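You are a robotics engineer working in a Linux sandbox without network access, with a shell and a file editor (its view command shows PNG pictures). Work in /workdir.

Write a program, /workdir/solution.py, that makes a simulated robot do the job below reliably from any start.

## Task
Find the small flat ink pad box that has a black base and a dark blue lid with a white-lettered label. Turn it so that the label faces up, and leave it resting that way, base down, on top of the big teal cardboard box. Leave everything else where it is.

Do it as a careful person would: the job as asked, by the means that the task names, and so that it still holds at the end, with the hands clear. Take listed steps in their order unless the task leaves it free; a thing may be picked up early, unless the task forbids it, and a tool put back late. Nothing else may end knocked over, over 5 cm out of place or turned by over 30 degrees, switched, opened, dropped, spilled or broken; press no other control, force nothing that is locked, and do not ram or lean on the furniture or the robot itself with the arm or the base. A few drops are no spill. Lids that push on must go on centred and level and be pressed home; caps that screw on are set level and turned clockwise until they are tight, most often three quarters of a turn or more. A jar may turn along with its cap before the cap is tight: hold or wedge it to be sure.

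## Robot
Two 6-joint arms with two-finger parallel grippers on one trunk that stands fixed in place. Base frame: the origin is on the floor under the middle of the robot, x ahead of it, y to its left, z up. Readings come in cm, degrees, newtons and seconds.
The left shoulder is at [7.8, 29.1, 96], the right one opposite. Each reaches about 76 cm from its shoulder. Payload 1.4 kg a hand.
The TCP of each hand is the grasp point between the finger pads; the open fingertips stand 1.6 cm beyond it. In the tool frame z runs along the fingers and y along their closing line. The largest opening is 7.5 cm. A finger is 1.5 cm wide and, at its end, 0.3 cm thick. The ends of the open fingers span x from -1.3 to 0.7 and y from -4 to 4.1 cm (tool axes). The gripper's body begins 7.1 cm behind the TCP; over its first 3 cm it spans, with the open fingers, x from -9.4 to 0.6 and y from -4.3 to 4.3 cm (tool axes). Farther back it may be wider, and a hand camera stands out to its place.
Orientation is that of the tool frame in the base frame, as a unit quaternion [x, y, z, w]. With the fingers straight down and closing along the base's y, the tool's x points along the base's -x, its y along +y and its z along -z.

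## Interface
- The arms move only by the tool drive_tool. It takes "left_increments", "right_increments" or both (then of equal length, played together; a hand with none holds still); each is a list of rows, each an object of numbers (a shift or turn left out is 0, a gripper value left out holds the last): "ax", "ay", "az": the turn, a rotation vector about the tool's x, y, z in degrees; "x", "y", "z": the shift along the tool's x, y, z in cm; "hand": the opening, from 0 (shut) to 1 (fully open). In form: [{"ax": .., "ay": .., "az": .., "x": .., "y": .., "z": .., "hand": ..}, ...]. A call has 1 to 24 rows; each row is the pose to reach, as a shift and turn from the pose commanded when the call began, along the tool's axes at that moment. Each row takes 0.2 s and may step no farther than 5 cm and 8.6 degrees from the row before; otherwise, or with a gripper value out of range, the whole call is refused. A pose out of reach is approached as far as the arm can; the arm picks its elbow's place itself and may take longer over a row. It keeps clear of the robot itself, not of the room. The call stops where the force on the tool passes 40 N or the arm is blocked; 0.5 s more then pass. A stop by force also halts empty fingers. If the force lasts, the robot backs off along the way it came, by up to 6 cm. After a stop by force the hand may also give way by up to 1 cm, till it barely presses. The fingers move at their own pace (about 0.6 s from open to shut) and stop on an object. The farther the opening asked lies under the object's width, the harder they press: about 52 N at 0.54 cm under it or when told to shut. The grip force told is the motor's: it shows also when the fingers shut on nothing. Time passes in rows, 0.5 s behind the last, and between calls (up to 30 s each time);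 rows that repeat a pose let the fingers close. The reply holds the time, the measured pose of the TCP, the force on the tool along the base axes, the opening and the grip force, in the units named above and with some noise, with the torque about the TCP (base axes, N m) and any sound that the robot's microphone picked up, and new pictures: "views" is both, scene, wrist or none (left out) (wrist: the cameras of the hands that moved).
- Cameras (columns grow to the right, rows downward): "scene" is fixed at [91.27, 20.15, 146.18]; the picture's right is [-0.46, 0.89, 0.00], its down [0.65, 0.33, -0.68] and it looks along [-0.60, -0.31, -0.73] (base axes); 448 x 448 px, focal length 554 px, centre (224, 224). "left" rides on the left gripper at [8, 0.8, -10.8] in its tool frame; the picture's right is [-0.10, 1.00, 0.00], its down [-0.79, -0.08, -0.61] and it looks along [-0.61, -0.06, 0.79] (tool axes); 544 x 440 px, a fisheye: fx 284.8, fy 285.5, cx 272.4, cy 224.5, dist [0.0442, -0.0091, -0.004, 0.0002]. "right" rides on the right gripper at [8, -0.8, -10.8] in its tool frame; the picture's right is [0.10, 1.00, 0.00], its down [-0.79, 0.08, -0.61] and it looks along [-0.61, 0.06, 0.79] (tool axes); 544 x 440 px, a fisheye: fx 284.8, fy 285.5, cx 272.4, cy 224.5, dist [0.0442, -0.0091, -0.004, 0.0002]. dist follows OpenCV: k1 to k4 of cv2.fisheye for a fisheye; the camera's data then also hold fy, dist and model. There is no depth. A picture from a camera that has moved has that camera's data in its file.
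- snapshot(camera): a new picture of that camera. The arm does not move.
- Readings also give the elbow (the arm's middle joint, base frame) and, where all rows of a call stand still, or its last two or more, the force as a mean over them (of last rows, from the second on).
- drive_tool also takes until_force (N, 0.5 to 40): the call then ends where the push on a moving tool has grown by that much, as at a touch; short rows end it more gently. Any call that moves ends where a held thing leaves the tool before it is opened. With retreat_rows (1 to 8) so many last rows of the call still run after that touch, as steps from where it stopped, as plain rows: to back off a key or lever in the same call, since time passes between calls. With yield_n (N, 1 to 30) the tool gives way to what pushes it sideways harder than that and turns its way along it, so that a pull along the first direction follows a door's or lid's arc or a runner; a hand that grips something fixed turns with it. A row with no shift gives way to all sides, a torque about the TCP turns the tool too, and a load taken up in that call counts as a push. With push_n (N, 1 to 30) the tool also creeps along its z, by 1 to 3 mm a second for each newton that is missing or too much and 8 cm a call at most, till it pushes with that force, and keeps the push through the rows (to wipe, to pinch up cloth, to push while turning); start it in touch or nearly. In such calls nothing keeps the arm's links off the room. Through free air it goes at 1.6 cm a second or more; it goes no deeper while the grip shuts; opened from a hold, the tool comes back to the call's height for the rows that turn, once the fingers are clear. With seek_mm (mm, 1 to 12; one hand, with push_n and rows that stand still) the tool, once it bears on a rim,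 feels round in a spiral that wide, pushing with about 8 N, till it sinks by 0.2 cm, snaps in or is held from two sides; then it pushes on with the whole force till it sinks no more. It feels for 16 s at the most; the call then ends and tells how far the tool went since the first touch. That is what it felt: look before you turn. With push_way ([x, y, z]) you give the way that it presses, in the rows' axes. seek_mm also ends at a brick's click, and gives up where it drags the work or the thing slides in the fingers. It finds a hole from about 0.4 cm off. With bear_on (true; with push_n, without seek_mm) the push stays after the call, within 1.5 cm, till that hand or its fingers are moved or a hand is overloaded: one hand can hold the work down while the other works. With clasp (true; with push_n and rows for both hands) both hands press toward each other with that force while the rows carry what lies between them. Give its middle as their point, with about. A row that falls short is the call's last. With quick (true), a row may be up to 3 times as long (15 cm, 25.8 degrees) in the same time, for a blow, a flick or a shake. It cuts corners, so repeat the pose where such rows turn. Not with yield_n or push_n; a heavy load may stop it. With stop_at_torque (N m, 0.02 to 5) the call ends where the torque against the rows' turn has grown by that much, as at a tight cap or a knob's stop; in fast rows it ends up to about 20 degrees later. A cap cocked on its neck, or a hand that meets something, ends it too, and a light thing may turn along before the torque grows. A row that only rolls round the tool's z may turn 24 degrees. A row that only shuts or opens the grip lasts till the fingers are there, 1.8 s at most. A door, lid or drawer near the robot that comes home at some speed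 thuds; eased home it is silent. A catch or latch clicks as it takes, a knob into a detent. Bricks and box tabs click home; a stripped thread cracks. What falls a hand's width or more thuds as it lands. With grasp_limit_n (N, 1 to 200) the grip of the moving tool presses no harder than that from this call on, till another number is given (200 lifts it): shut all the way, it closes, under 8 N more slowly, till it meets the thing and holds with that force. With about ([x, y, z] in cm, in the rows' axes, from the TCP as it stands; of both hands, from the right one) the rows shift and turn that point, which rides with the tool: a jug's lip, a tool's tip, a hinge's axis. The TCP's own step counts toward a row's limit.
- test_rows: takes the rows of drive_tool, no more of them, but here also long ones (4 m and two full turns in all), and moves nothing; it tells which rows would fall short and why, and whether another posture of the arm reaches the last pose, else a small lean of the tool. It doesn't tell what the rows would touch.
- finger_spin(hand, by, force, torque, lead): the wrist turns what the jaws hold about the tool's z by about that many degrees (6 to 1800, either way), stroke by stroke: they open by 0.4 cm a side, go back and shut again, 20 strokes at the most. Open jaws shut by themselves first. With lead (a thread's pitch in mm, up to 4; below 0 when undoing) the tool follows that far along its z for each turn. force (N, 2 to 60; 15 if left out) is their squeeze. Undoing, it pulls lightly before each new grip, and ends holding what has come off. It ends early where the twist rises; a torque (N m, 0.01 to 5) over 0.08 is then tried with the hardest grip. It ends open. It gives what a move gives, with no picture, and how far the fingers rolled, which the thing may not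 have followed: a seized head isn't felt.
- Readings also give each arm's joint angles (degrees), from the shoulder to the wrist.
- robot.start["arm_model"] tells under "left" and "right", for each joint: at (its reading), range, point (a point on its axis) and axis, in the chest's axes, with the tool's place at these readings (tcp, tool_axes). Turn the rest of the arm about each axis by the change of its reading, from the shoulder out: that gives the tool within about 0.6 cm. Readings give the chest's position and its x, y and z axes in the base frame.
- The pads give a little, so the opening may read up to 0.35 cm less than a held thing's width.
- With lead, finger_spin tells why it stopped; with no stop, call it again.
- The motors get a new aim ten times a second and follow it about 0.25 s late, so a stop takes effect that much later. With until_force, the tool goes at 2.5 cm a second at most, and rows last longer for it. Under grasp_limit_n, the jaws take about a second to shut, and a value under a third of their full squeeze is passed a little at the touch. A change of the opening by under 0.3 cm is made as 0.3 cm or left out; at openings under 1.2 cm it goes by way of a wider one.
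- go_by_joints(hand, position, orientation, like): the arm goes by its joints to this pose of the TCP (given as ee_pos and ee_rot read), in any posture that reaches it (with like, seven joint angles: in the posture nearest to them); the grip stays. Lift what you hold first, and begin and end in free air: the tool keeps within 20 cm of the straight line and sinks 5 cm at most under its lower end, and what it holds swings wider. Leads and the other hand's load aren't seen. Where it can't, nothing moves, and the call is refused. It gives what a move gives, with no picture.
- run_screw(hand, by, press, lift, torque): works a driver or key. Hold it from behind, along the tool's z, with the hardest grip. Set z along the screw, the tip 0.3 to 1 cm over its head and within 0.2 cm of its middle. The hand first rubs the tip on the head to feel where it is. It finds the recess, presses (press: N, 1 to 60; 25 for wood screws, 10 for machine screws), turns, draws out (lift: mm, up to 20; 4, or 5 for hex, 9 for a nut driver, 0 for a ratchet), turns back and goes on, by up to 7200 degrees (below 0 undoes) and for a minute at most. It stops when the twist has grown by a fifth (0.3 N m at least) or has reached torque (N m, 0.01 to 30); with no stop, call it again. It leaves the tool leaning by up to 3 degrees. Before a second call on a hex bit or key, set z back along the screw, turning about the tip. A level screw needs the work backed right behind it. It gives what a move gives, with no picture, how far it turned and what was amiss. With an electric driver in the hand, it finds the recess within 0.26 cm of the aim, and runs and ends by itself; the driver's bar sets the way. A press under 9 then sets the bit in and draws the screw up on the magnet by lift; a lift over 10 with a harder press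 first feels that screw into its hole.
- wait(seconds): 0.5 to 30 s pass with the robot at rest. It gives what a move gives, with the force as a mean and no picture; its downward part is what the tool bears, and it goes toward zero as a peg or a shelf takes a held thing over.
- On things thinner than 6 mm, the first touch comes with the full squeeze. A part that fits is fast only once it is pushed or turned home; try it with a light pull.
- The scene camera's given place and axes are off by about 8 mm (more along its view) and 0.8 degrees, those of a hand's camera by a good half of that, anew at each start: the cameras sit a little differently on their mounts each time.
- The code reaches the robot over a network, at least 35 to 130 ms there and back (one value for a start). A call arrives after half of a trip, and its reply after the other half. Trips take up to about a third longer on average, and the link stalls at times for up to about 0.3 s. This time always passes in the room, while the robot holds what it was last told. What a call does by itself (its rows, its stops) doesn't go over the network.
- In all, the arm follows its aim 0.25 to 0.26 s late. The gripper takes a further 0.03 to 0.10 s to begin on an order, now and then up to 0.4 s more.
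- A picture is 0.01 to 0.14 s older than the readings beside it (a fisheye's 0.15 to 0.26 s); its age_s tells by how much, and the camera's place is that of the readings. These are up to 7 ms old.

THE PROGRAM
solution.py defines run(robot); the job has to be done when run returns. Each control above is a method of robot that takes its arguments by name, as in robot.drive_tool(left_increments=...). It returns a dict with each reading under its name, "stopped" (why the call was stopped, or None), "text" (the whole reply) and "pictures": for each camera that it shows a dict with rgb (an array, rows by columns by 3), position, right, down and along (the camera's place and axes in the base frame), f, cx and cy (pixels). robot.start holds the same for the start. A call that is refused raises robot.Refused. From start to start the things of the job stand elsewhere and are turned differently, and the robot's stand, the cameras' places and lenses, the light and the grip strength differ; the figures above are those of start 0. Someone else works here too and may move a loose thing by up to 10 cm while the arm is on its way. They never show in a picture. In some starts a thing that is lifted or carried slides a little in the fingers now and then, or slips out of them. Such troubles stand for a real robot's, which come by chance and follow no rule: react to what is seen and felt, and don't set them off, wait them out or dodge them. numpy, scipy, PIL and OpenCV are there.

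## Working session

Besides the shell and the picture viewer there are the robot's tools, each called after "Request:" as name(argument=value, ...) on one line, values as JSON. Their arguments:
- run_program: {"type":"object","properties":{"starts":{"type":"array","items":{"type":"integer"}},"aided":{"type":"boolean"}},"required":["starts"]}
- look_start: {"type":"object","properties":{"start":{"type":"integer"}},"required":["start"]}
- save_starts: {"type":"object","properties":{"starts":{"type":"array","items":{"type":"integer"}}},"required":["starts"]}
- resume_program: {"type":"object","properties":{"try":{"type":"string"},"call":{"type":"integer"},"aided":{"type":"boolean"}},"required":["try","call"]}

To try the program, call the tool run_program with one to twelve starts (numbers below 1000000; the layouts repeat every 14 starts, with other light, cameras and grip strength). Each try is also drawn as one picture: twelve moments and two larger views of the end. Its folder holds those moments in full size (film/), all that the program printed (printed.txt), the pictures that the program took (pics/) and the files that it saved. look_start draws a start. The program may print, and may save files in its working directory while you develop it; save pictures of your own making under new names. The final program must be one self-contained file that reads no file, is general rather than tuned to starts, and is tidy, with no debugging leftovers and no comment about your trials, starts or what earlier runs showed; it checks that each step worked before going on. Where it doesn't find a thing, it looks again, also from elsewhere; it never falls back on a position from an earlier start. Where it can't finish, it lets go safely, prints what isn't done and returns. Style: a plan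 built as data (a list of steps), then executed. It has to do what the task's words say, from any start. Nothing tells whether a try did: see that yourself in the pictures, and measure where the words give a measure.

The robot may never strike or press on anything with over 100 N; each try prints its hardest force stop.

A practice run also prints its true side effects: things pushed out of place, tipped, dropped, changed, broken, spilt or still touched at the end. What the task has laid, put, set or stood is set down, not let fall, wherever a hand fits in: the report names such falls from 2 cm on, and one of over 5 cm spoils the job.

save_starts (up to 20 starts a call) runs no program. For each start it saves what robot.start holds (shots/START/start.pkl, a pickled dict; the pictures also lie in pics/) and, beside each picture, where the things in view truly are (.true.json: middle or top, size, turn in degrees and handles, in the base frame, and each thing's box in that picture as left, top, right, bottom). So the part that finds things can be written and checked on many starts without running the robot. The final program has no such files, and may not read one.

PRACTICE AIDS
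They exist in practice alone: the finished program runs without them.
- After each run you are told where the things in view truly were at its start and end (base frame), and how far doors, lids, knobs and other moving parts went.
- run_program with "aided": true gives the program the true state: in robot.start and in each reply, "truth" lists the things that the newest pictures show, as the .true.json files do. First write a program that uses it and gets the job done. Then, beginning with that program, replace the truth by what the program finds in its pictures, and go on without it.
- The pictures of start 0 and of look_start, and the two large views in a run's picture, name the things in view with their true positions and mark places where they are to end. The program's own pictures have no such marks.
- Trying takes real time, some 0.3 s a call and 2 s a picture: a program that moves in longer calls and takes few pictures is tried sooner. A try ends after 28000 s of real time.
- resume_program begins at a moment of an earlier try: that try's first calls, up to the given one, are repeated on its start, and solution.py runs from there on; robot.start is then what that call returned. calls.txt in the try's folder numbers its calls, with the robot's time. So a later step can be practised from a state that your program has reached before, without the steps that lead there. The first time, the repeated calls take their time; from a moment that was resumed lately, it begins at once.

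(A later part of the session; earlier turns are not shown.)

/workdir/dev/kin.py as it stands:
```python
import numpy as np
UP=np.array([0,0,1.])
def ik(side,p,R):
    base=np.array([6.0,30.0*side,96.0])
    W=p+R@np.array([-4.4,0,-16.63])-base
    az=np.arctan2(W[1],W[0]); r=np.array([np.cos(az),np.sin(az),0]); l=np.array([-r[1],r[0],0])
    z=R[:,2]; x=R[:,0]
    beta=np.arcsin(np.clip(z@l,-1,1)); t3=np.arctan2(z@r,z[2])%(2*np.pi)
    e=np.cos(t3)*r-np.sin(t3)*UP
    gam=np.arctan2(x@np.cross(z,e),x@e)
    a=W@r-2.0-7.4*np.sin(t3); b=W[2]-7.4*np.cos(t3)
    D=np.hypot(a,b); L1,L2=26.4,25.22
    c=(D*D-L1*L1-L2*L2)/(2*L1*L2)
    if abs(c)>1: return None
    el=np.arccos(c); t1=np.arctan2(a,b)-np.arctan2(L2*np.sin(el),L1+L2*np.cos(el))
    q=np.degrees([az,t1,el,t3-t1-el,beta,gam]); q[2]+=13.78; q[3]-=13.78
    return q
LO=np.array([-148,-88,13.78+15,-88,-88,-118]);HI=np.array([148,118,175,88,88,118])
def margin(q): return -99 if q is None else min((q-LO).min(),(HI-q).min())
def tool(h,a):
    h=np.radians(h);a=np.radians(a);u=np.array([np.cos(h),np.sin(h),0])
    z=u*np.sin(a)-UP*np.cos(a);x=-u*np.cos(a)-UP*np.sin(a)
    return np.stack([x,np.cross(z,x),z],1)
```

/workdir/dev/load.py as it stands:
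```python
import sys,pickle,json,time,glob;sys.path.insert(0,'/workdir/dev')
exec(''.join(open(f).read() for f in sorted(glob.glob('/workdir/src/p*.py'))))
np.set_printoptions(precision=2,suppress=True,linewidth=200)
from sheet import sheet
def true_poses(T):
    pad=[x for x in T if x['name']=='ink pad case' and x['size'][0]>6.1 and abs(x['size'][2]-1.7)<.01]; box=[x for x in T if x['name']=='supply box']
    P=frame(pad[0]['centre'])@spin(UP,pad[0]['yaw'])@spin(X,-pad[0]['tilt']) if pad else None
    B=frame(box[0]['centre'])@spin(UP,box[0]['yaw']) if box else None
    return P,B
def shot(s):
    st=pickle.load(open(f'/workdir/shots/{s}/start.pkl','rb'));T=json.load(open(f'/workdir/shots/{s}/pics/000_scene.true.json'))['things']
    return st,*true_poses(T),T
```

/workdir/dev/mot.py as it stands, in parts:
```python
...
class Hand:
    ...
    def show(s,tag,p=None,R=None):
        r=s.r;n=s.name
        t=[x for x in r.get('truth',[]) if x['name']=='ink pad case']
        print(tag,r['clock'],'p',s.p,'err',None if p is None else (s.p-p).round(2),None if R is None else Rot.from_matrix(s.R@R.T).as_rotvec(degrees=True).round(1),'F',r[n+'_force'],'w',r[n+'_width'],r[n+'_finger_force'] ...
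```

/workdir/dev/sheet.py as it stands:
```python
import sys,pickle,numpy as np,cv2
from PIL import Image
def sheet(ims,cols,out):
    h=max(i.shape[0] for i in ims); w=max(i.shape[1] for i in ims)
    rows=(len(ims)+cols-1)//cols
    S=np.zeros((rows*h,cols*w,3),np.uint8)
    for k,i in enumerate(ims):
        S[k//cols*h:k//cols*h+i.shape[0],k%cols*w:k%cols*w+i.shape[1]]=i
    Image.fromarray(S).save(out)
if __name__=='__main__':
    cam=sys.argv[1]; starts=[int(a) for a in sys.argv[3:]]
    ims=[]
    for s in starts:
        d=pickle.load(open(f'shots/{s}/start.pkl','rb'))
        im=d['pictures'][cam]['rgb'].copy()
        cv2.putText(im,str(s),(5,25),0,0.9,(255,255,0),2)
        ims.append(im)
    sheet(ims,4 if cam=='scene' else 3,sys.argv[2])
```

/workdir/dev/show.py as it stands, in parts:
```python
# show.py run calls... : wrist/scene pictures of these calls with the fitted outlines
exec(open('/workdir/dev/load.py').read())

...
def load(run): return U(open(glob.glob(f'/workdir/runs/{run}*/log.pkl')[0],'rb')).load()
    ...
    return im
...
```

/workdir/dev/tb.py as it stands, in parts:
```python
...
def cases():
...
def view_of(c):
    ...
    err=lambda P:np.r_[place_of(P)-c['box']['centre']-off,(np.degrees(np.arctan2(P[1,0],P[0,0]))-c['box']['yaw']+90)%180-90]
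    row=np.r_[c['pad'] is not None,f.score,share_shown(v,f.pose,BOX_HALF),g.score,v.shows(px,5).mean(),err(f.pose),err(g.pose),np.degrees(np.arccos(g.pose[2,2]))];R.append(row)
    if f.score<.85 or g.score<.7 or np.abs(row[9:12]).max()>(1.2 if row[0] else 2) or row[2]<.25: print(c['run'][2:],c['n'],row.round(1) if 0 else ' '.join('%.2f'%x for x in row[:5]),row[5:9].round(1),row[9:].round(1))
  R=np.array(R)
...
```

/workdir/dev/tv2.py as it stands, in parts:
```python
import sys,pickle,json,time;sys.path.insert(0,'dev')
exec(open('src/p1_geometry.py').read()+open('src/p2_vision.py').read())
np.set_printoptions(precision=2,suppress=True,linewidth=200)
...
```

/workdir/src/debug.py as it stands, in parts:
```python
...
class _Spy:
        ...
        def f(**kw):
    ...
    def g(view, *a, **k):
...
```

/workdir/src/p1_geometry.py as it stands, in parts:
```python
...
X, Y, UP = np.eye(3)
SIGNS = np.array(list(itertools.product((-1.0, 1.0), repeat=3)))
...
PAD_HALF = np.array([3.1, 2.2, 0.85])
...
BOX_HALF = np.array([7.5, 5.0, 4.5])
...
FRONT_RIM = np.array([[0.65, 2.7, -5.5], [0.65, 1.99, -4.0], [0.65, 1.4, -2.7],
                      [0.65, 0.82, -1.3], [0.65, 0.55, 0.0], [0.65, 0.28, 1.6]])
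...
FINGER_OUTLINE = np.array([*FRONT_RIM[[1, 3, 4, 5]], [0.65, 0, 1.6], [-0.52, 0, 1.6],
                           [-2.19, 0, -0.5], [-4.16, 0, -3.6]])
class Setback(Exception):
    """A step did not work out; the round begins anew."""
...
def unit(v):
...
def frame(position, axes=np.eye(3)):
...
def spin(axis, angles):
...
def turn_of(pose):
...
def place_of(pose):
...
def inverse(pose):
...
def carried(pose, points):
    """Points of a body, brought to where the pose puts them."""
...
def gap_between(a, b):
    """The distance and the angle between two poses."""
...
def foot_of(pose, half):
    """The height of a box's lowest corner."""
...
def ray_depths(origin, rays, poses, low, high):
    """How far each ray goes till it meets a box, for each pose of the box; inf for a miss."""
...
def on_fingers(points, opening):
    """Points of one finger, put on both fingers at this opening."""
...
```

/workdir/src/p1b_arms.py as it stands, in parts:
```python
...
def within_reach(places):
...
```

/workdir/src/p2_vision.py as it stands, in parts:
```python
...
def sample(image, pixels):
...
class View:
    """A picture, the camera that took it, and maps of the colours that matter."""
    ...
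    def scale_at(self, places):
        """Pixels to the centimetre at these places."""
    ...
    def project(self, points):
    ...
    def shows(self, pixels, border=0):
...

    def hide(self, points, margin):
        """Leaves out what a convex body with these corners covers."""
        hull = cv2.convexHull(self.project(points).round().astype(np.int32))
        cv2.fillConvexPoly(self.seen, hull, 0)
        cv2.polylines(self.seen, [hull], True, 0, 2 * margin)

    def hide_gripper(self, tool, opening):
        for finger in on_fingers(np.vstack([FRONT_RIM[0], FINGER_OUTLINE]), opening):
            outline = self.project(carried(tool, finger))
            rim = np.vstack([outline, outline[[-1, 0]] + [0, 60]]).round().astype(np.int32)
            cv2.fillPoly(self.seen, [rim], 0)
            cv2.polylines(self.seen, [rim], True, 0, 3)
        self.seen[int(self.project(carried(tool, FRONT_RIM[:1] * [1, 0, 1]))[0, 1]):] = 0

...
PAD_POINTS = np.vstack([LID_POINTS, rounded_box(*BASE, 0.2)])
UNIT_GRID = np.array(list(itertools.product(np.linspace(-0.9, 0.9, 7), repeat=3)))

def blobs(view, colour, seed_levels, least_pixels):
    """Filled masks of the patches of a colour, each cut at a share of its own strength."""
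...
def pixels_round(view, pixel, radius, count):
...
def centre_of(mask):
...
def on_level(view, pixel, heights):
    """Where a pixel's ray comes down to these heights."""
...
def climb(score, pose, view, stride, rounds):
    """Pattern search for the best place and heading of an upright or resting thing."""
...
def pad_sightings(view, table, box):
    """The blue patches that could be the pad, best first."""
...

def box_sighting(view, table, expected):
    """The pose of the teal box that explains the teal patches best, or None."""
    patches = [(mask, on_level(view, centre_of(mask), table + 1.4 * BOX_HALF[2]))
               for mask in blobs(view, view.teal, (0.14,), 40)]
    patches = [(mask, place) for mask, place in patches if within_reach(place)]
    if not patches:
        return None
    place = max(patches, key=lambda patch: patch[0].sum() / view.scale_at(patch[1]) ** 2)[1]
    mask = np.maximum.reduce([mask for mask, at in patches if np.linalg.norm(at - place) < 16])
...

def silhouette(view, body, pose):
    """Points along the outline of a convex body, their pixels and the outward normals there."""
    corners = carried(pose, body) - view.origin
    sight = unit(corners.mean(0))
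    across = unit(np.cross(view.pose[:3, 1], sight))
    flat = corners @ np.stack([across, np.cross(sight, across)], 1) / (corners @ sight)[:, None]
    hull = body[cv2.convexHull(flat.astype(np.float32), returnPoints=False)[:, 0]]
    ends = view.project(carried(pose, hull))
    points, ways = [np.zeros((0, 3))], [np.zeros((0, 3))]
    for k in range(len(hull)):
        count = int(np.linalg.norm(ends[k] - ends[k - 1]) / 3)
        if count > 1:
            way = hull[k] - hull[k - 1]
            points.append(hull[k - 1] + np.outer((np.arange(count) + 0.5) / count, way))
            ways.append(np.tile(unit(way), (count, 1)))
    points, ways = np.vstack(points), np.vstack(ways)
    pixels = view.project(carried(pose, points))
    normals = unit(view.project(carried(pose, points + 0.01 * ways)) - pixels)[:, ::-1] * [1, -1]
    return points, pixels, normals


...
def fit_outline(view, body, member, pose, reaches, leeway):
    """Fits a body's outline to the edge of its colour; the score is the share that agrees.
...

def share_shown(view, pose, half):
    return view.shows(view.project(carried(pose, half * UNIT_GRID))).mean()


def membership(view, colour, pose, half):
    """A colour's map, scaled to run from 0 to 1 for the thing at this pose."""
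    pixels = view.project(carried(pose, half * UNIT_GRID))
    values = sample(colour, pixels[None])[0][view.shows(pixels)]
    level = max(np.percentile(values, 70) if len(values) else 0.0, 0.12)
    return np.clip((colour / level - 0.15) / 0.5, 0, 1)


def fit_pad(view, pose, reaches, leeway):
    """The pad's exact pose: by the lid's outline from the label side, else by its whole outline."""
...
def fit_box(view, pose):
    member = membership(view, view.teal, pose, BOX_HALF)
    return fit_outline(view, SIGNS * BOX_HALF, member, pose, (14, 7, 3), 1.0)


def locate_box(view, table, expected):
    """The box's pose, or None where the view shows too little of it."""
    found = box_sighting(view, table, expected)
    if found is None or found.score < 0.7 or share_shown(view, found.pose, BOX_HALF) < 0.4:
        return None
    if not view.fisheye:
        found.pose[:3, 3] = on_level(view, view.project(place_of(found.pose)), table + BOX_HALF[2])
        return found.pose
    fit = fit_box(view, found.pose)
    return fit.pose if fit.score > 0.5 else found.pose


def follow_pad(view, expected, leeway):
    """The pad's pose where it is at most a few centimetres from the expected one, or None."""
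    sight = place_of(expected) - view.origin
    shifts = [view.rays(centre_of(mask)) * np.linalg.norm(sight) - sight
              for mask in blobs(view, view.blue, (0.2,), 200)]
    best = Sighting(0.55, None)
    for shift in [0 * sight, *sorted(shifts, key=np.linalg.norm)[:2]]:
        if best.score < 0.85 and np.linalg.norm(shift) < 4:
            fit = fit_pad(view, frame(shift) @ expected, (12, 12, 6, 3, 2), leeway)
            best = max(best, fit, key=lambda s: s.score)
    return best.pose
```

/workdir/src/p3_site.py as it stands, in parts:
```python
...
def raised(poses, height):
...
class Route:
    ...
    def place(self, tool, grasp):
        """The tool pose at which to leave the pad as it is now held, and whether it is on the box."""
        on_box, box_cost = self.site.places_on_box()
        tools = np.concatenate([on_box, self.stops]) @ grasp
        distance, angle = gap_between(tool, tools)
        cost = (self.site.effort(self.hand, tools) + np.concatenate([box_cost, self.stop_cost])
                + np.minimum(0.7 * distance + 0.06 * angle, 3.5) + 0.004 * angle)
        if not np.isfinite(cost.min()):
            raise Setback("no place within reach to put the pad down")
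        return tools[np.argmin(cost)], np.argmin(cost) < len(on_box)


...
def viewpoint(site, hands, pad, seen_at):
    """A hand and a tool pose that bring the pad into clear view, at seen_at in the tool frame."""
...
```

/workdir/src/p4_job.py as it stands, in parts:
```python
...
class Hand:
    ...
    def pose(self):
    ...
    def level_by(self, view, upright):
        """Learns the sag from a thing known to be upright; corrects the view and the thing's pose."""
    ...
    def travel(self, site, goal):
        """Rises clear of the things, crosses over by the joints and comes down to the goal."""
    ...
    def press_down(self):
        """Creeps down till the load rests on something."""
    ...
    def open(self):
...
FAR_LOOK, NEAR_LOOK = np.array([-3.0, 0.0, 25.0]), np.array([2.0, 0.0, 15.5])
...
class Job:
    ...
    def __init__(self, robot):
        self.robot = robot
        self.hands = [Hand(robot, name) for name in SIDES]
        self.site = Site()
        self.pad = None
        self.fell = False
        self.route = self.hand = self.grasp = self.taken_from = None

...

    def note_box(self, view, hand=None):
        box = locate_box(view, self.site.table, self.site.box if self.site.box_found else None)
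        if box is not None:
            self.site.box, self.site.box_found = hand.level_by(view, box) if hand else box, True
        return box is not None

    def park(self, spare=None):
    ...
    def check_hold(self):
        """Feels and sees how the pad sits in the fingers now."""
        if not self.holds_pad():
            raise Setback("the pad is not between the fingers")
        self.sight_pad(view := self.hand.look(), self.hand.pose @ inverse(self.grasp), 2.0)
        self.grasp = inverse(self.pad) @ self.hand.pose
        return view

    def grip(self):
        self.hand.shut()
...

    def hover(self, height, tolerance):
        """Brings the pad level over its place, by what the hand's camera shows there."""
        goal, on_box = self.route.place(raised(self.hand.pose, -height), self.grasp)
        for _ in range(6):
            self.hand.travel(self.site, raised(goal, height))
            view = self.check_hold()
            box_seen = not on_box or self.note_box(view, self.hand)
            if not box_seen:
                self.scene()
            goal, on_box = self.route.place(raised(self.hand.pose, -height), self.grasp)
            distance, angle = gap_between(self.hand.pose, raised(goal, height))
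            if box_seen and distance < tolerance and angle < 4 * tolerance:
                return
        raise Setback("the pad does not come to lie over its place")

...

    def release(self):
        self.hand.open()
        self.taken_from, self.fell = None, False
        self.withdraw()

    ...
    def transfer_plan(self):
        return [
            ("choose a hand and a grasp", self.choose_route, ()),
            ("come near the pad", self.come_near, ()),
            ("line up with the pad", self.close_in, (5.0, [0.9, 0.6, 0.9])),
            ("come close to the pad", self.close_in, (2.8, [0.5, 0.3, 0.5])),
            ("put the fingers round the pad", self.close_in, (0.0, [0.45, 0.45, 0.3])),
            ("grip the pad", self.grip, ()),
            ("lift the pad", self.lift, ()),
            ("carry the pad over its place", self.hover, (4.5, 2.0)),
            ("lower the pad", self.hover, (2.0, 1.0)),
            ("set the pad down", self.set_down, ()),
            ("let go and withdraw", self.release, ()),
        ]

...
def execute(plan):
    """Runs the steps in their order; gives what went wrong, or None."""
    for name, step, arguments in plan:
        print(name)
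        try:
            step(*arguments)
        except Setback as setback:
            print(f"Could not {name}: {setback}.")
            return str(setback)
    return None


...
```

```bash
cd /workdir && python - <<'E'
p='src/p2_vision.py';s=open(p).read()
old=s[s.index("def box_sighting(view, table, expected):"):s.index("def silhouette(view, body, pose):")]
new='''def match_box(view, mask, place, table, expected):
    """The upright pose of the box that explains teal patches best, and how well it does."""
    radius = view.focal[0] * np.arctan(17 * view.scale_at(place) / view.focal[0])
    pixels = pixels_round(view, centre_of(mask), radius, 80)
    rays = view.rays(pixels)
    teal = sample(mask, pixels[None])[0]
    # Grey, white or blue pixels may belong to something in front of the box, so they count less.
    other = (1 - teal) * (0.3 + 0.7 * sample(view.wood.astype(np.float32), pixels[None])[0])

    def score(poses):
        box = np.isfinite(ray_depths(view.origin, rays, poses, -BOX_HALF, BOX_HALF))
        doubt = 0.002 * (foot_of(poses, BOX_HALF) - table) ** 2
        if expected is not None:
            moved = np.linalg.norm(place_of(poses - expected), axis=1)
            askew = np.abs(poses[:, :3, 0] @ expected[:3, 1])
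            doubt += np.minimum(0.006 * moved + 0.04 * askew, 0.04)
        return box @ teal / (teal.sum() + box @ other + 1) - doubt

    poses = frame([*place[:2], table + BOX_HALF[2]]) @ spin(UP, np.arange(0, 180, 30))
    starts = [*poses] if expected is None else [*poses, expected]
    best = max((climb(score, pose, view, 1.5, 12) for pose in starts), key=lambda s: s.score)
    return climb(score, best.pose, view, 0.5, 40)


def box_sighting(view, table, expected):
    """The rough pose of the teal box, or None."""
    patches = [(mask, on_level(view, centre_of(mask), table + 1.4 * BOX_HALF[2]))
               for mask in blobs(view, view.teal, (0.14,), 40)]
    patches = [(mask, place) for mask, place in patches if within_reach(place)]
    for _, place in sorted(patches, key=lambda patch: -patch[0].sum())[:3]:
        mask = np.maximum.reduce([mask for mask, at in patches if np.linalg.norm(at - place) < 16])
        if mask.sum() / view.scale_at(place) ** 2 > 25:
            found = match_box(view, mask, place, table, expected)
            if found.score > 0.78:
                return found
    return None


'''
s=s.replace(old,new)
old=s[s.index("def locate_box(view, table, expected):"):s.index("def follow_pad(")]
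new='''def locate_box(view, table, expected):
    """The box's pose, or None where the view shows too little of it."""
    found = box_sighting(view, table, expected)
    if found is None or view.shows(silhouette(view, BOX_POINTS, found.pose)[1], 5).mean() < 0.4:
        return None
    if not view.fisheye:
        found.pose[:3, 3] = on_level(view, view.project(place_of(found.pose)), table + BOX_HALF[2])
        return found.pose
    fit = fit_box(view, found.pose)
    return fit.pose if fit.score > 0.75 else found.pose


'''
s=s.replace(old,new)
old=s[s.index("def share_shown("):s.index("def membership(")]
s=s.replace(old,'')
s=s.replace("fit_outline(view, SIGNS * BOX_HALF,","fit_outline(view, BOX_POINTS,")
s=s.replace("UNIT_GRID = np.array","BOX_POINTS = SIGNS * BOX_HALF\nUNIT_GRID = np.array")
open(p,'w').write(s)
p='dev/tb.py';s=open(p).read()
s=s.replace("share_shown(v,f.pose,BOX_HALF)","v.shows(silhouette(v,BOX_POINTS,f.pose)[1],5).mean()").replace("f.score<.85 or g.score<.7 or np.abs(row[9:12]).max()>(1.2 if row[0] else 2) or row[2]<.25","f.score<.85 or np.abs(row[9:12]).max()>(1.2 if row[0] else 2.8) or row[2]<.4")
open(p,'w').write(s)
E
python dev/tb.py; cat dev/tv.py; python - <<'E'
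exec(open('/workdir/dev/show.py').read().split("if __name__")[0])
st,LOG,EV=load('012_start117')
for n,kw,r in LOG:
    if 'push_n' in kw: print(r['text'][:900]);break
E
```

```text
009_start10 45 None
9_start4 20 1.00 0.96 0.36 1.00 0.36 [ 0.2 -0.  -0.3  1.3] [ 0.2 -0.1 -0.2  1.   0.2]
0_start6 6 0.00 0.87 0.33 0.88 0.35 [ 0.4 -2.6 -1.6  1.8] [ 1.  -5.1 -2.3  1.9  0.2]
1_start104 6 0.00 0.82 0.26 1.00 0.29 [ 0.5 -1.9 -1.5  1.1] [ 1.  -5.3 -2.6  1.7  0.2]
012_start112 6 None
2_start117 52 1.00 0.94 0.25 1.00 0.25 [-0.1 -0.  -0.9  2.8] [-0.3 -0.3 -0.2  3.1  0.3]
2_start117 55 1.00 0.95 0.15 0.86 0.19 [-0.7 -0.2  0.3 -0.1] [-0.5 -0.4  0.3  2.9  0.6]
2_start117 58 1.00 0.95 0.16 0.80 0.21 [-1.1 -0.6  1.1  0.4] [-0.9 -0.8  1.1  3.3  0.6]
2_start117 61 1.00 0.96 0.19 1.00 0.22 [-0.1  0.2 -0.9  2.2] [-0.3 -0.2 -0.2  3.3  0.5]
2_start117 71 0.00 0.97 0.21 1.00 0.21 [ 2.4 -0.7  0.3  3.9] [ 2.2 -0.6  0.4  3.6  0.2]
0 115 [[0.82, 0.91, 0.96], [0.21, 0.55, 1.0], [0.59, 0.74, 0.97], [0.21, 0.57, 0.99]] [0.78 0.88 1.02 2.79 0.77 1.05 1.   2.49 1.7 ]
1 65 [[0.88, 0.93, 0.97], [0.15, 0.47, 0.69], [0.8, 0.99, 1.0], [0.19, 0.47, 0.69]] [0.28 0.17 0.33 2.53 0.28 0.22 0.23 2.49 1.27]
exec(open('dev/load.py').read())
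import kin
rng=np.random.default_rng(0)
q=rng.uniform([-60,-20,30,-50,-60,-110],[60,60,120,70,60,110],(5,6))
T=tool_at('left',q);print(np.abs(joints_at('left',T)[0]-q).max(),[ (kin.ik(1,t[:3,3],t[:3,:3])-a).round(2) for t,a in zip(T,q)][:2], np.abs(aimed(30,40)[:3,:3]-kin.tool(30,40)).max())
for s in range(40):
    st,P,B,T=shot(s)
    if s<14: print([x['size'] for x in T if x['name']=='ink pad case'],st['chest position'],end=' ')
    v=View(st['pictures']['scene'])
    b=box_sighting(v,75);t=time.time()
    S=pad_sightings(v,foot_of(b.pose,BOX_HALF),b.pose)
    print(s,'pad',f'{S[0].score:.2f}',place_of(S[0].pose-P).round(1),f'tilt {np.degrees(np.arccos(S[0].pose[2,2])):.0f}',[round(float(x.score),2) for x in S[1:3]],f'{time.time()-t:.1f}s')
clock: 48.4
left_ee_pos: [54.59, -0.43, 76.9]
left_ee_rot: [-0.007, 0.893, -0.001, 0.451]
left_force: [-2.8, 1.8, 3.7]
left_mean force: [-3.76, 3.56, 3.85]
left_wrist_torque: [0.09, 0.11, -0.03]
left_width: 6.14
left_finger_force: 26.6
left_joint angles: [38.8, 54.7, 0.0, 88.0, -9.3, 120.5, 26.4]
left_elbow: [24.3, 15.19, 111.3]
right_ee_pos: [21.81, -36.22, 102.97]
right_ee_rot: [-0.001, 1.0, -0.008, 0.005]
right_force: [1.4, 0.6, 0.4]
right_mean force: [1.21, 0.24, 0.53]
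right_wrist_torque: [-0.06, -0.03, -0.03]
right_width: 7.49
right_finger_force: 0.1
right_joint angles: [-16.5, -12.8, 0.0, 104.4, 87.5, 90.7, -16.6]
right_elbow: [2.31, -28.89, 121.69]
left joints allow a turn about the tool's z of: [150.0, -90.0]
chest position: [-0.0, 0.0, 96.0]
chest axes: [[1.0, 0.0, 0.0], [0.0, 1.0, 0.0], [0.0, 0.0, 1.0]]
```

```bash
cd /workdir && python - <<'E'
p='src/p2_vision.py';s=open(p).read()
s=s.replace('''def locate_box(view, table, expected):
    """The box's pose, or None where the view shows too little of it."""
    found = box_sighting(view, table, expected)
    if found is None or view.shows(silhouette(view, BOX_POINTS, found.pose)[1], 5).mean() < 0.4:
        return None
''','''def locate_box(view, table, expected, least_share):
    """The box's pose, or None where the view shows too small a share of its outline."""
    found = box_sighting(view, table, expected)
    if not found or view.shows(silhouette(view, BOX_POINTS, found.pose)[1], 5).mean() < least_share:
        return None
''')
s=s.replace('''    def hide(self, points, margin):
        """Leaves out what a convex body with these corners covers."""
        hull = cv2.convexHull(self.project(points).round().astype(np.int32))
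        cv2.fillConvexPoly(self.seen, hull, 0)
        cv2.polylines(self.seen, [hull], True, 0, 2 * margin)

    def hide_gripper(self, tool, opening):
        for finger in on_fingers(np.vstack([FRONT_RIM[0], FINGER_OUTLINE]), opening):
            outline = self.project(carried(tool, finger))
            rim = np.vstack([outline, outline[[-1, 0]] + [0, 60]]).round().astype(np.int32)
            cv2.fillPoly(self.seen, [rim], 0)
            cv2.polylines(self.seen, [rim], True, 0, 3)
''','''    def hide(self, outline):
        outline = outline.round().astype(np.int32)
        cv2.fillPoly(self.seen, [outline], 0)
        cv2.polylines(self.seen, [outline], True, 0, 3)

    def hide_pad(self, pad):
        self.hide(cv2.convexHull(self.project(carried(pad, PAD_POINTS)).astype(np.float32)))

    def hide_gripper(self, tool, opening):
        for finger in on_fingers(np.vstack([FRONT_RIM[0], FINGER_OUTLINE]), opening):
            outline = self.project(carried(tool, finger))
            self.hide(np.vstack([outline, outline[[-1, 0]] + [0, 60]]))
''')
open(p,'w').write(s)

p='src/p4_job.py';s=open(p).read()
s=s.replace('''    def note_box(self, view, hand=None):
        box = locate_box(view, self.site.table, self.site.box if self.site.box_found else None)
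        if box is not None:
            self.site.box, self.site.box_found = hand.level_by(view, box) if hand else box, True
        return box is not None
''','''    def note_box(self, view, hand=None, least_share=0.4):
        site = self.site
        box = locate_box(view, site.table, site.box if site.box_found else None, least_share)
        if box is not None:
            site.box, site.box_found = hand.level_by(view, box) if hand else box, True
        return box is not None
''')
s=s.replace('''        self.grasp = inverse(self.pad) @ self.hand.pose
        return view
''','''        self.grasp = inverse(self.pad) @ self.hand.pose
        view.hide_pad(self.pad)
        return view
''')
old=s[s.index("    def hover(self, height, tolerance):"):s.index("    def release(self):")]
new='''    def find_box_again(self):
        """Looks for the box from higher up, with the pad in the hand."""
        self.hand.travel(self.site, viewpoint(self.site, [self.hand], self.site.box_top, FAR_LOOK)[1])
        if not self.note_box(self.check_hold(), self.hand):
            raise Setback("the box is not where it was")

    def hover(self, height, tolerance):
        """Brings the pad over its place, by what the hand's camera shows there."""
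        box_fresh = False
        for attempt in range(7):
            goal, on_box = self.route.place(raised(self.hand.pose, -height), self.grasp)
            distance, angle = gap_between(self.hand.pose, raised(goal, height))
            if attempt and distance < tolerance and angle < 4 * tolerance:
                self.support = foot_of(goal @ inverse(self.grasp), PAD_HALF)
                return
            self.hand.travel(self.site, raised(goal, height))
            view = self.check_hold()
            if on_box and not self.note_box(view, self.hand, 0.18) and not box_fresh:
                self.find_box_again()
                box_fresh = True
        raise Setback("the pad does not come to lie over its place")

    def set_down(self):
        for _ in range(2):
            self.hand.press_down()
            self.check_hold()
            height = foot_of(self.pad, PAD_HALF) - self.support
            if height < 0.8:
                break
        if abs(height) > 2.0:
            raise Setback("the pad does not come to rest at the height of its place")

'''
s=s.replace(old,new)
s=s.replace("self.route = self.hand = self.grasp = self.taken_from = None","self.route = self.hand = self.grasp = self.taken_from = self.support = None")
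s=s.replace('''        except Setback as setback:
            print(f"Could not {name}: {setback}.")
            return str(setback)''','''        except Exception as trouble:
            print(f"Could not {name}: {trouble}.")
            return str(trouble)''')
open(p,'w').write(s)
E
cat > dev/tv.py <<'E'
exec(open('dev/load.py').read())
for s in range(40):
    st,P,B,T=shot(s)
    v=View(st['pictures']['scene'])
    f=box_sighting(v,75,None);b=locate_box(v,75,None,.4)
    S=pad_sightings(v,75,b)
    print(s,'box %.2f'%f.score,place_of(b-B).round(1),'pad',f'{S[0].score:.2f}',place_of(S[0].pose-P).round(1),[round(float(x.score),2) for x in S[1:3]])
E
python dev/tv.py | sed -e 's/  */ /g' | paste - - 
```

```text
0 box 0.99 [-0.4 0.4 0. ] pad 0.72 [-2.7 0.2 -1.3] []	1 box 0.98 [-0.4 -1.4 0. ] pad 0.84 [-0.5 -0.1 -0.6] []
2 box 0.99 [-0.3 -1.2 0. ] pad 0.65 [-1.6 -0.2 -1.1] []	3 box 0.97 [0.9 0.9 0. ] pad 0.83 [-0.6 -0.5 -1.2] [0.61, 0.4]
4 box 0.96 [-1.1 -2.1 0. ] pad 0.62 [-2.2 -3. -0.9] []	5 box 0.97 [ 0.1 -0.5 0. ] pad 0.80 [ 1.7 -1.7 -2.6] [0.11]
6 box 0.98 [ 1.1 -0.9 0. ] pad 0.83 [ 0.9 -1.2 0.4] [0.34]	7 box 0.92 [-0.8 2. 0. ] pad 0.70 [-1.4 3.5 -1. ] []
8 box 0.98 [ 0.5 -0. 0. ] pad 0.63 [-0.6 -0.2 -1.7] []	9 box 0.97 [-2.2 1.1 0. ] pad 0.62 [-3.2 0.9 -1.6] []
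10 box 0.99 [-1.4 -0.2 0. ] pad 0.67 [-2.1 0.6 -1. ] []	11 box 0.99 [0.1 0.5 0. ] pad 0.68 [-0. 0.4 0.5] [0.57]
12 box 0.99 [-1.1 -1.9 0. ] pad 0.85 [-0.7 -2.5 -1.3] []	13 box 0.99 [-0.1 -0.5 0. ] pad 0.62 [-0.8 -0.9 -1.7] []
14 box 0.98 [ 0.3 -0.1 0. ] pad 0.61 [ 0. 0.1 -0.9] []	15 box 0.97 [0.9 1. 0. ] pad 0.69 [ 1.2 1.8 -0.5] []
16 box 0.99 [-2.8 -1.7 0. ] pad 0.75 [-1.6 -1.2 0.1] [0.04]	17 box 0.92 [ 0.2 -0.1 0. ] pad 0.58 [-1. -0.9 -1.1] []
18 box 0.90 [-0.2 0.7 0. ] pad 0.83 [-0.1 0.4 -0. ] []	19 box 0.86 [-2.4 -0.5 0. ] pad 0.64 [-2.7 -0.6 -1.2] [0.26]
20 box 0.98 [1.1 2.6 0. ] pad 0.82 [0.3 1.9 0.1] []	21 box 0.94 [1.6 1.1 0. ] pad 0.70 [ 0.3 0.4 -1.3] []
22 box 0.97 [-0.5 -1.3 0. ] pad 0.69 [-1.4 -0.7 -0.9] []	23 box 0.91 [ 1.1 -0.4 0. ] pad 0.76 [-0.6 0.2 -1. ] []
24 box 0.98 [-0.2 -1.7 0. ] pad 0.66 [-1. -1.8 -1.3] []	25 box 0.98 [0.3 0.3 0. ] pad 0.68 [-0.8 1. -0.9] [0.39]
26 box 0.98 [-1.1 0.3 0. ] pad 0.76 [-1.7 1.3 -0.4] []	27 box 0.99 [-0.7 0.8 0. ] pad 0.61 [-0.7 0.6 -0.7] [0.46]
28 box 0.96 [-4.6 1.7 0. ] pad 0.67 [15. 27.7 0.4] [0.63, 0.52]	29 box 0.99 [ 0.1 -0.5 0. ] pad 0.71 [-0.9 -0.1 -0.4] []
30 box 0.99 [-0.6 -0.5 0. ] pad 0.78 [-0.5 -1.3 -1.5] []	31 box 0.94 [1.2 0.7 0. ] pad 0.65 [ 0.5 1.2 -0.3] []
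32 box 0.89 [0.3 0.7 0. ] pad 0.71 [ 0.1 0.2 -0.3] [0.46, 0.46]	33 box 0.85 [-0.6 1.3 0. ] pad 0.60 [-1.4 1.2 -1.7] [0.51]
34 box 0.98 [0.3 1.1 0. ] pad 0.64 [0.2 1.6 1. ] []	35 box 0.92 [-0.7 0.5 0. ] pad 0.61 [-1.3 0.3 -1.1] [0.4]
36 box 0.99 [ 1.2 -0.6 0. ] pad 0.66 [ 0.4 0.3 -1. ] []	37 box 0.93 [-1.3 -0.4 0. ] pad 0.62 [-2.3 0.2 -0.9] []
38 box 0.99 [1.5 0.4 0. ] pad 0.80 [ 0.3 1.2 -1. ] []	39 box 0.99 [ 1.9 -0.1 0. ] pad 0.68 [ 2.8 0.3 -0.2] [0.23, 0.21]
```

```bash
cd /workdir && python - <<'E'
p='src/p4_job.py';s=open(p).read()
old=s[s.index("    def hover(self, height, tolerance):"):s.index("    def set_down(self):")]
new='''    def hover(self, over_box, over_table, tolerance):
        """Brings the pad over its place, by what the hand's camera shows there."""
        box_fresh = False
        for attempt in range(7):
            place, on_box = self.route.place(self.hand.pose, self.grasp)
            goal = raised(place, over_box if on_box else over_table)
            distance, angle = gap_between(self.hand.pose, goal)
            if attempt and distance < tolerance and angle < 4 * tolerance:
                self.support = foot_of(place @ inverse(self.grasp), PAD_HALF)
                return
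            self.hand.travel(self.site, goal)
            box_seen = self.note_box(self.check_hold(), self.hand, 0.18 if on_box else 0.5)
            if on_box and not box_seen and not box_fresh:
                self.find_box_again()
                box_fresh = True
        raise Setback("the pad does not come to lie over its place")

'''
s=s.replace(old,new)
s=s.replace("self.hover, (4.5, 2.0)","self.hover, (4.5, 13.0, 2.0)").replace("self.hover, (2.0, 1.0)","self.hover, (2.0, 2.0, 1.0)")
open(p,'w').write(s)
p='src/p3_site.py';s=open(p).read()
s=s.replace("        distance, angle = gap_between(tool, tools)\n","        distance = np.linalg.norm(place_of(tools - tool)[:, :2], axis=1)\n        angle = gap_between(tool, tools)[1]\n")
open(p,'w').write(s)
E
cat > dev/th.py <<'E'
# in-hand tracking under slides / pivots
exec(open('/workdir/dev/tb.py').read().split("if __name__=='__main__':\n  R")[0])
C=[c for c in cases() if c['pad'] is not None][::6];rng=np.random.default_rng(1)
for rot,sh in ((0,0),(0,1.5),(0,2.5),(15,0),(-15,0),(15,1.5),(30,0),(-30,0),(30,1.5),(-30,1.5),(45,1),(-45,1)):
    out=[]
    for c in C:
        v=View(c['pic'],c['pose']);v.hide_gripper(c['tool'],c['width'])
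        a=rng.uniform(0,6.28);T=c['tool']
        E=T@frame([sh*np.cos(a),0,sh*np.sin(a)])@spin(Y,rot)@inverse(T)@c['pad']
        P=follow_pad(v,E,2.0)
        out.append('   none ' if P is None else '%.1f/%3.0f '%gap_between(P,c['pad']))
    print(rot,sh,*out)
E
time python dev/th.py
```

```text
0 0 0.0/  0  0.0/  0  0.0/  0  0.0/  0  0.0/  0  0.0/  1  0.0/  0  0.0/  0  0.0/  0  0.0/  0  0.0/  0 
0 1.5 0.2/  0  0.0/  0  0.0/  0  0.0/  0  0.0/  0  0.0/  1  0.0/  0  0.0/  0  0.0/  0  0.0/  0  0.0/  0 
0 2.5 0.2/  0  0.0/  0  0.0/  0  0.0/  0  0.0/  0  0.0/  1  0.0/  0  0.0/  0  0.0/  0  0.0/  0  0.0/  0 
15 0 0.5/ 15  0.1/ 11  0.2/ 14  0.2/ 14  0.2/ 15  0.4/ 15  0.2/ 14  0.3/ 15  0.3/ 15  0.2/ 13  0.2/ 15 
-15 0 0.1/ 15  0.4/ 13  0.4/ 14  0.4/ 14  0.4/ 14  0.3/ 15  0.5/ 13  0.4/ 15  0.3/ 15  0.4/ 11  0.4/ 14 
15 1.5 0.5/ 15  0.1/ 11  0.2/ 14  0.2/ 14  0.2/ 15  0.4/ 15  0.2/ 14  0.3/ 15  0.3/ 15  0.2/ 13  0.2/ 15 
30 0 1.7/ 30  0.6/ 30  0.9/ 30  0.8/ 30  0.8/ 30  1.2/ 30  0.3/ 30  1.1/ 30  1.2/ 30  0.3/ 29  0.8/ 30 
-30 0 0.7/ 30  1.7/ 29  1.7/ 30  1.5/ 29  1.5/ 30  1.1/ 29  2.0/ 29  1.1/ 28  1.0/ 28  2.1/ 29  1.6/ 30 
30 1.5 1.7/ 30  0.6/ 30  0.9/ 30  0.8/ 29  0.9/ 30  1.2/ 30  0.3/ 30  1.1/ 30  1.4/ 30  0.3/ 29  0.8/ 30 
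-30 1.5 0.7/ 30  1.7/ 29  1.6/ 29  1.5/ 29  1.5/ 30  1.1/ 29  2.0/ 29  1.1/ 28  1.1/ 28  2.1/ 29  1.6/ 30 
45 1 3.6/ 44  2.0/ 45  2.3/ 45  2.2/ 45  2.3/ 45  2.8/ 45  1.3/ 45  2.6/ 44  2.8/ 45  1.4/ 45  2.1/ 45 
-45 1 2.1/ 45     none  11.0/ 49     none     none  2.8/ 44     none  1.2/ 45  2.8/ 44  8.2/ 48  1.1/ 45 
real	0m5.758s
user	0m5.791s
sys	0m0.287s
```

```bash
cd /workdir && cat > dev/th2.py <<'E'
exec(open('/workdir/dev/tb.py').read().split("if __name__=='__main__':\n  R")[0])
C=[c for c in cases() if c['pad'] is not None][::6];rng=np.random.default_rng(1)
for lee in (2,10,30):
  for rot in (0,8,-8,15,-15,30,-30):
    out=[]
    for c in C:
        v=View(c['pic'],c['pose']);v.hide_gripper(c['tool'],c['width'])
        T=c['tool'];E=T@spin(Y,rot)@inverse(T)@c['pad']
        sight=place_of(E)-v.origin
        E=frame(unit(place_of(c['pad'])-v.origin)*np.linalg.norm(sight)-sight)@E
        f=fit_pad(v,E,(12,12,6,3,2),lee)
        out.append('%3.0f/%.2f'%((T[:3,:3].T@turn_of(f.pose@inverse(c['pad'])))[1],f.score))
    print(lee,'%3d'%rot,*out)
c=C[1];v=View(c['pic'],c['pose']);v.hide_gripper(c['tool'],c['width'])
print([round(float(np.degrees(np.arccos(unit(View(c['pic'],c['pose']).origin-place_of(c['pad']))@c['pad'][:3,2])))) for c in C])
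im=c['pic']['rgb'].copy();im[v.seen==0]//=2;im[v.seen==0,0]+=80
cv2.imwrite('dev/a.png',cv2.resize(im[120:330,150:400,::-1],None,fx=3,fy=3,interpolation=cv2.INTER_CUBIC))
E
python dev/th2.py
```

```text
2   0  -0/0.99   0/1.00  -0/1.00  -0/1.00  -0/1.00  -1/1.00   0/1.00  -0/1.00  -0/1.00  -0/1.00  -0/1.00
2   8   8/0.99   7/1.00   7/0.91   7/0.93   7/0.94   7/0.95   8/1.00   6/0.99   7/0.96   7/1.00   7/0.96
2  -8  -8/0.97  -8/0.99  -8/1.00  -8/0.99  -8/1.00  -8/1.00  -8/1.00  -8/1.00  -8/1.00  -7/1.00  -8/1.00
2  15  15/0.96  11/1.00  14/0.92  14/0.93  14/0.93  15/0.91  14/1.00  15/0.94  15/0.95  13/0.97  15/0.93
2 -15 -15/0.96 -13/0.97 -14/0.99 -14/0.96 -14/1.00 -15/1.00 -13/1.00 -15/1.00 -15/1.00 -11/0.98 -14/1.00
2  30  30/0.83  30/0.86  30/0.75  29/0.78  30/0.77  30/0.76  30/0.92  30/0.81  30/0.83  29/0.87  30/0.81
2 -30 -30/0.97 -29/0.86 -30/0.88 -29/0.85 -30/0.88 -29/0.94 -29/0.85 -28/0.96 -28/0.98 -29/0.80 -30/0.90
10   0  -2/0.99   3/1.00   3/0.99   2/1.00  -2/1.00  -4/1.00   1/1.00  -1/1.00  -2/1.00  -1/1.00  -1/1.00
10   8   8/1.00   5/1.00   1/1.00  -3/1.00  -2/1.00  -4/1.00   2/1.00   0/1.00  -1/1.00   4/1.00  -3/1.00
10  -8  -3/0.99  -4/1.00 -10/1.00  -8/1.00  -4/1.00  -9/1.00  -7/1.00  -9/1.00 -10/1.00  -2/1.00   0/1.00
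10  15  14/0.97   6/1.00   3/1.00   2/0.99   6/1.00  -3/1.00  10/1.00   1/1.00   0/1.00   5/1.00  -2/0.98
10 -15  -8/0.97  -2/1.00 -14/1.00 -11/1.00 -14/0.99 -14/1.00  -8/1.00 -11/1.00 -12/1.00  -4/1.00 -15/1.00
10  30  27/0.83   7/1.00   3/1.00   4/0.98   2/1.00  -1/1.00  12/0.99   2/1.00   3/1.00  10/0.99   5/0.99
10 -30 -34/0.99 -11/0.99 -11/1.00 -14/0.99 -13/0.99 -19/1.00 -10/1.00 -22/0.99 -23/1.00  -6/1.00 -11/1.00
30   0  -2/0.99   4/1.00  -6/1.00  -1/0.99  -1/1.00 -10/1.00   1/1.00  -1/1.00  -2/1.00  -1/1.00   2/0.97
30   8   7/1.00   4/1.00   4/0.99  -6/1.00  -1/1.00  -3/1.00   2/1.00  -0/1.00  -2/1.00   3/0.99  -0/1.00
30  -8  -3/0.99   3/1.00  -3/1.00   2/1.00   3/0.91 -11/1.00  -6/1.00  -1/1.00 -12/1.00  -2/1.00  -1/0.97
30  15  11/0.99   4/1.00   3/1.00   2/1.00   2/1.00   0/1.00   1/1.00  -1/1.00  -2/1.00  -0/1.00  -6/0.99
30 -15  -3/0.99  -3/1.00   3/1.00  -2/1.00  -1/1.00 -13/1.00  -7/1.00 -10/1.00 -12/1.00  -3/1.00 -11/0.98
30  30  19/0.89   5/1.00  -1/0.99   4/1.00  11/0.60  -6/0.99   3/1.00  24/0.72  -2/1.00  -3/1.00  -8/1.00
30 -30 -33/0.99   2/1.00   5/1.00   1/1.00  -3/1.00 -13/1.00  -7/1.00  -7/1.00 -22/1.00  -3/1.00  -3/0.98
[9, 8, 5, 5, 6, 2, 11, 6, 6, 11, 6]
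```

View /workdir/dev/a.png

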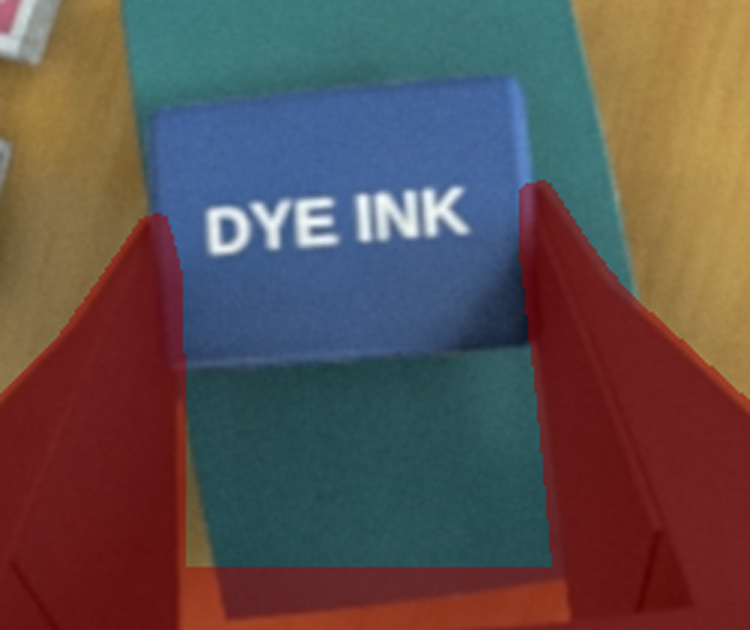

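```bash
cd /workdir && sed -i "s/v.hide_gripper(c\['tool'\],c\['width'\])/v.hide_gripper(c['tool'],c['width']+1.2)/; s/for lee in (2,10,30)/for lee in (2,5,12)/; s/(0,8,-8,15,-15,30,-30)/(0,15,-15,30,-30)/" dev/th2.py && python dev/th2.py
```

```text
2   0   0/0.92   3/0.97   2/1.00   2/1.00   2/1.00   1/1.00   2/1.00   1/1.00   1/1.00  -1/1.00   2/1.00
2  15  10/0.87  12/1.00  11/0.93  10/0.94  10/0.96   9/0.89  13/0.94  10/0.94  10/0.89  13/0.89  11/0.95
2 -15 -13/0.83 -10/0.81 -10/0.84  -7/0.81  -7/0.87 -10/0.79  -9/0.81  -9/0.90 -10/0.88  -8/0.98  -7/0.80
2  30  26/0.83  27/0.83  26/0.75  26/0.80  25/0.76  26/0.79  27/0.80  26/0.90  28/0.90  28/0.76  26/0.84
2 -30 -28/0.75 -26/0.82 -27/0.76 -27/0.77 -27/0.85 -24/0.73 -26/0.79 -26/0.86 -27/0.91 -20/0.72 -28/0.82
5   0   1/0.94   4/1.00   3/1.00   4/1.00   3/1.00   1/1.00   3/1.00   1/1.00   1/1.00  -1/1.00   4/1.00
5  15   4/0.92   7/1.00   6/1.00   6/1.00   5/1.00   3/1.00   4/1.00   2/1.00   3/1.00   1/1.00   6/0.99
5 -15  -3/0.96   2/0.97   1/0.98   2/1.00   2/1.00  -0/1.00   2/1.00  -1/1.00  -0/1.00  -3/1.00   2/1.00
5  30   6/0.94  10/1.00   9/0.98   8/0.99   7/1.00   4/1.00   8/1.00   6/0.99   5/1.00   2/1.00   9/0.96
5 -30 -13/0.80  -0/0.95  -2/0.94  -1/0.96  -1/0.98  -4/0.96  -0/0.99  -3/1.00  -4/0.98  -5/1.00  -0/1.00
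12   0   1/0.95   5/1.00   4/1.00   4/1.00   4/1.00   1/1.00   3/1.00   1/1.00   1/1.00  -1/1.00   4/1.00
12  15   2/0.94   6/1.00   4/1.00   5/1.00   4/1.00   2/1.00   3/1.00   1/1.00   2/1.00  -1/1.00   5/0.99
12 -15   1/0.93   4/1.00   3/1.00   4/1.00   4/1.00   1/1.00   3/1.00   1/1.00   1/1.00  -2/1.00   4/1.00
12  30   4/0.93   6/1.00   5/1.00   5/1.00   4/1.00   2/1.00   4/1.00   1/1.00   2/1.00  -1/1.00   5/0.99
12 -30   1/0.95   4/1.00   3/1.00   4/1.00   3/1.00   1/1.00   3/1.00   0/1.00   1/1.00  -2/1.00   3/1.00
[9, 8, 5, 5, 6, 2, 11, 6, 6, 11, 6]
```

```bash
cd /workdir && cat > dev/th3.py <<'E'
exec(open('/workdir/dev/tb.py').read().split("if __name__=='__main__':\n  R")[0])
C=[c for c in cases() if c['pad'] is not None];R=[]
for c in C:
    v=view_of(c);B=fit_box(v,fit_box(v,c['exp']).pose)
    if B.score<.9: continue
    v=View(c['pic'],c['pose']);v.hide_gripper(c['tool'],c['width']+1.2)
    row=[c['tpad']['tilt']]
    for P in (c['pad'],follow_pad(v,c['pad'],4),follow_pad(v,c['pad'],12)):
        Q=inverse(B.pose)@P
        row+=[np.degrees(np.arccos(Q[2,2]))-c['tpad']['tilt'],Q[2,3]-(c['tpad']['centre'][2]-79.5)]
    R.append(row)
R=np.array(R);print(len(R),R.mean(0),np.sqrt((R**2).mean(0)),np.abs(R).max(0))
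E
python dev/th3.py
```

```text
Traceback (most recent call last):
  File "/workdir/dev/th3.py", line 4, in <module>
    v=view_of(c);B=fit_box(v,fit_box(v,c['exp']).pose)
  File "<string>", line 25, in view_of
TypeError: View.hide() takes 2 positional arguments but 3 were given
```

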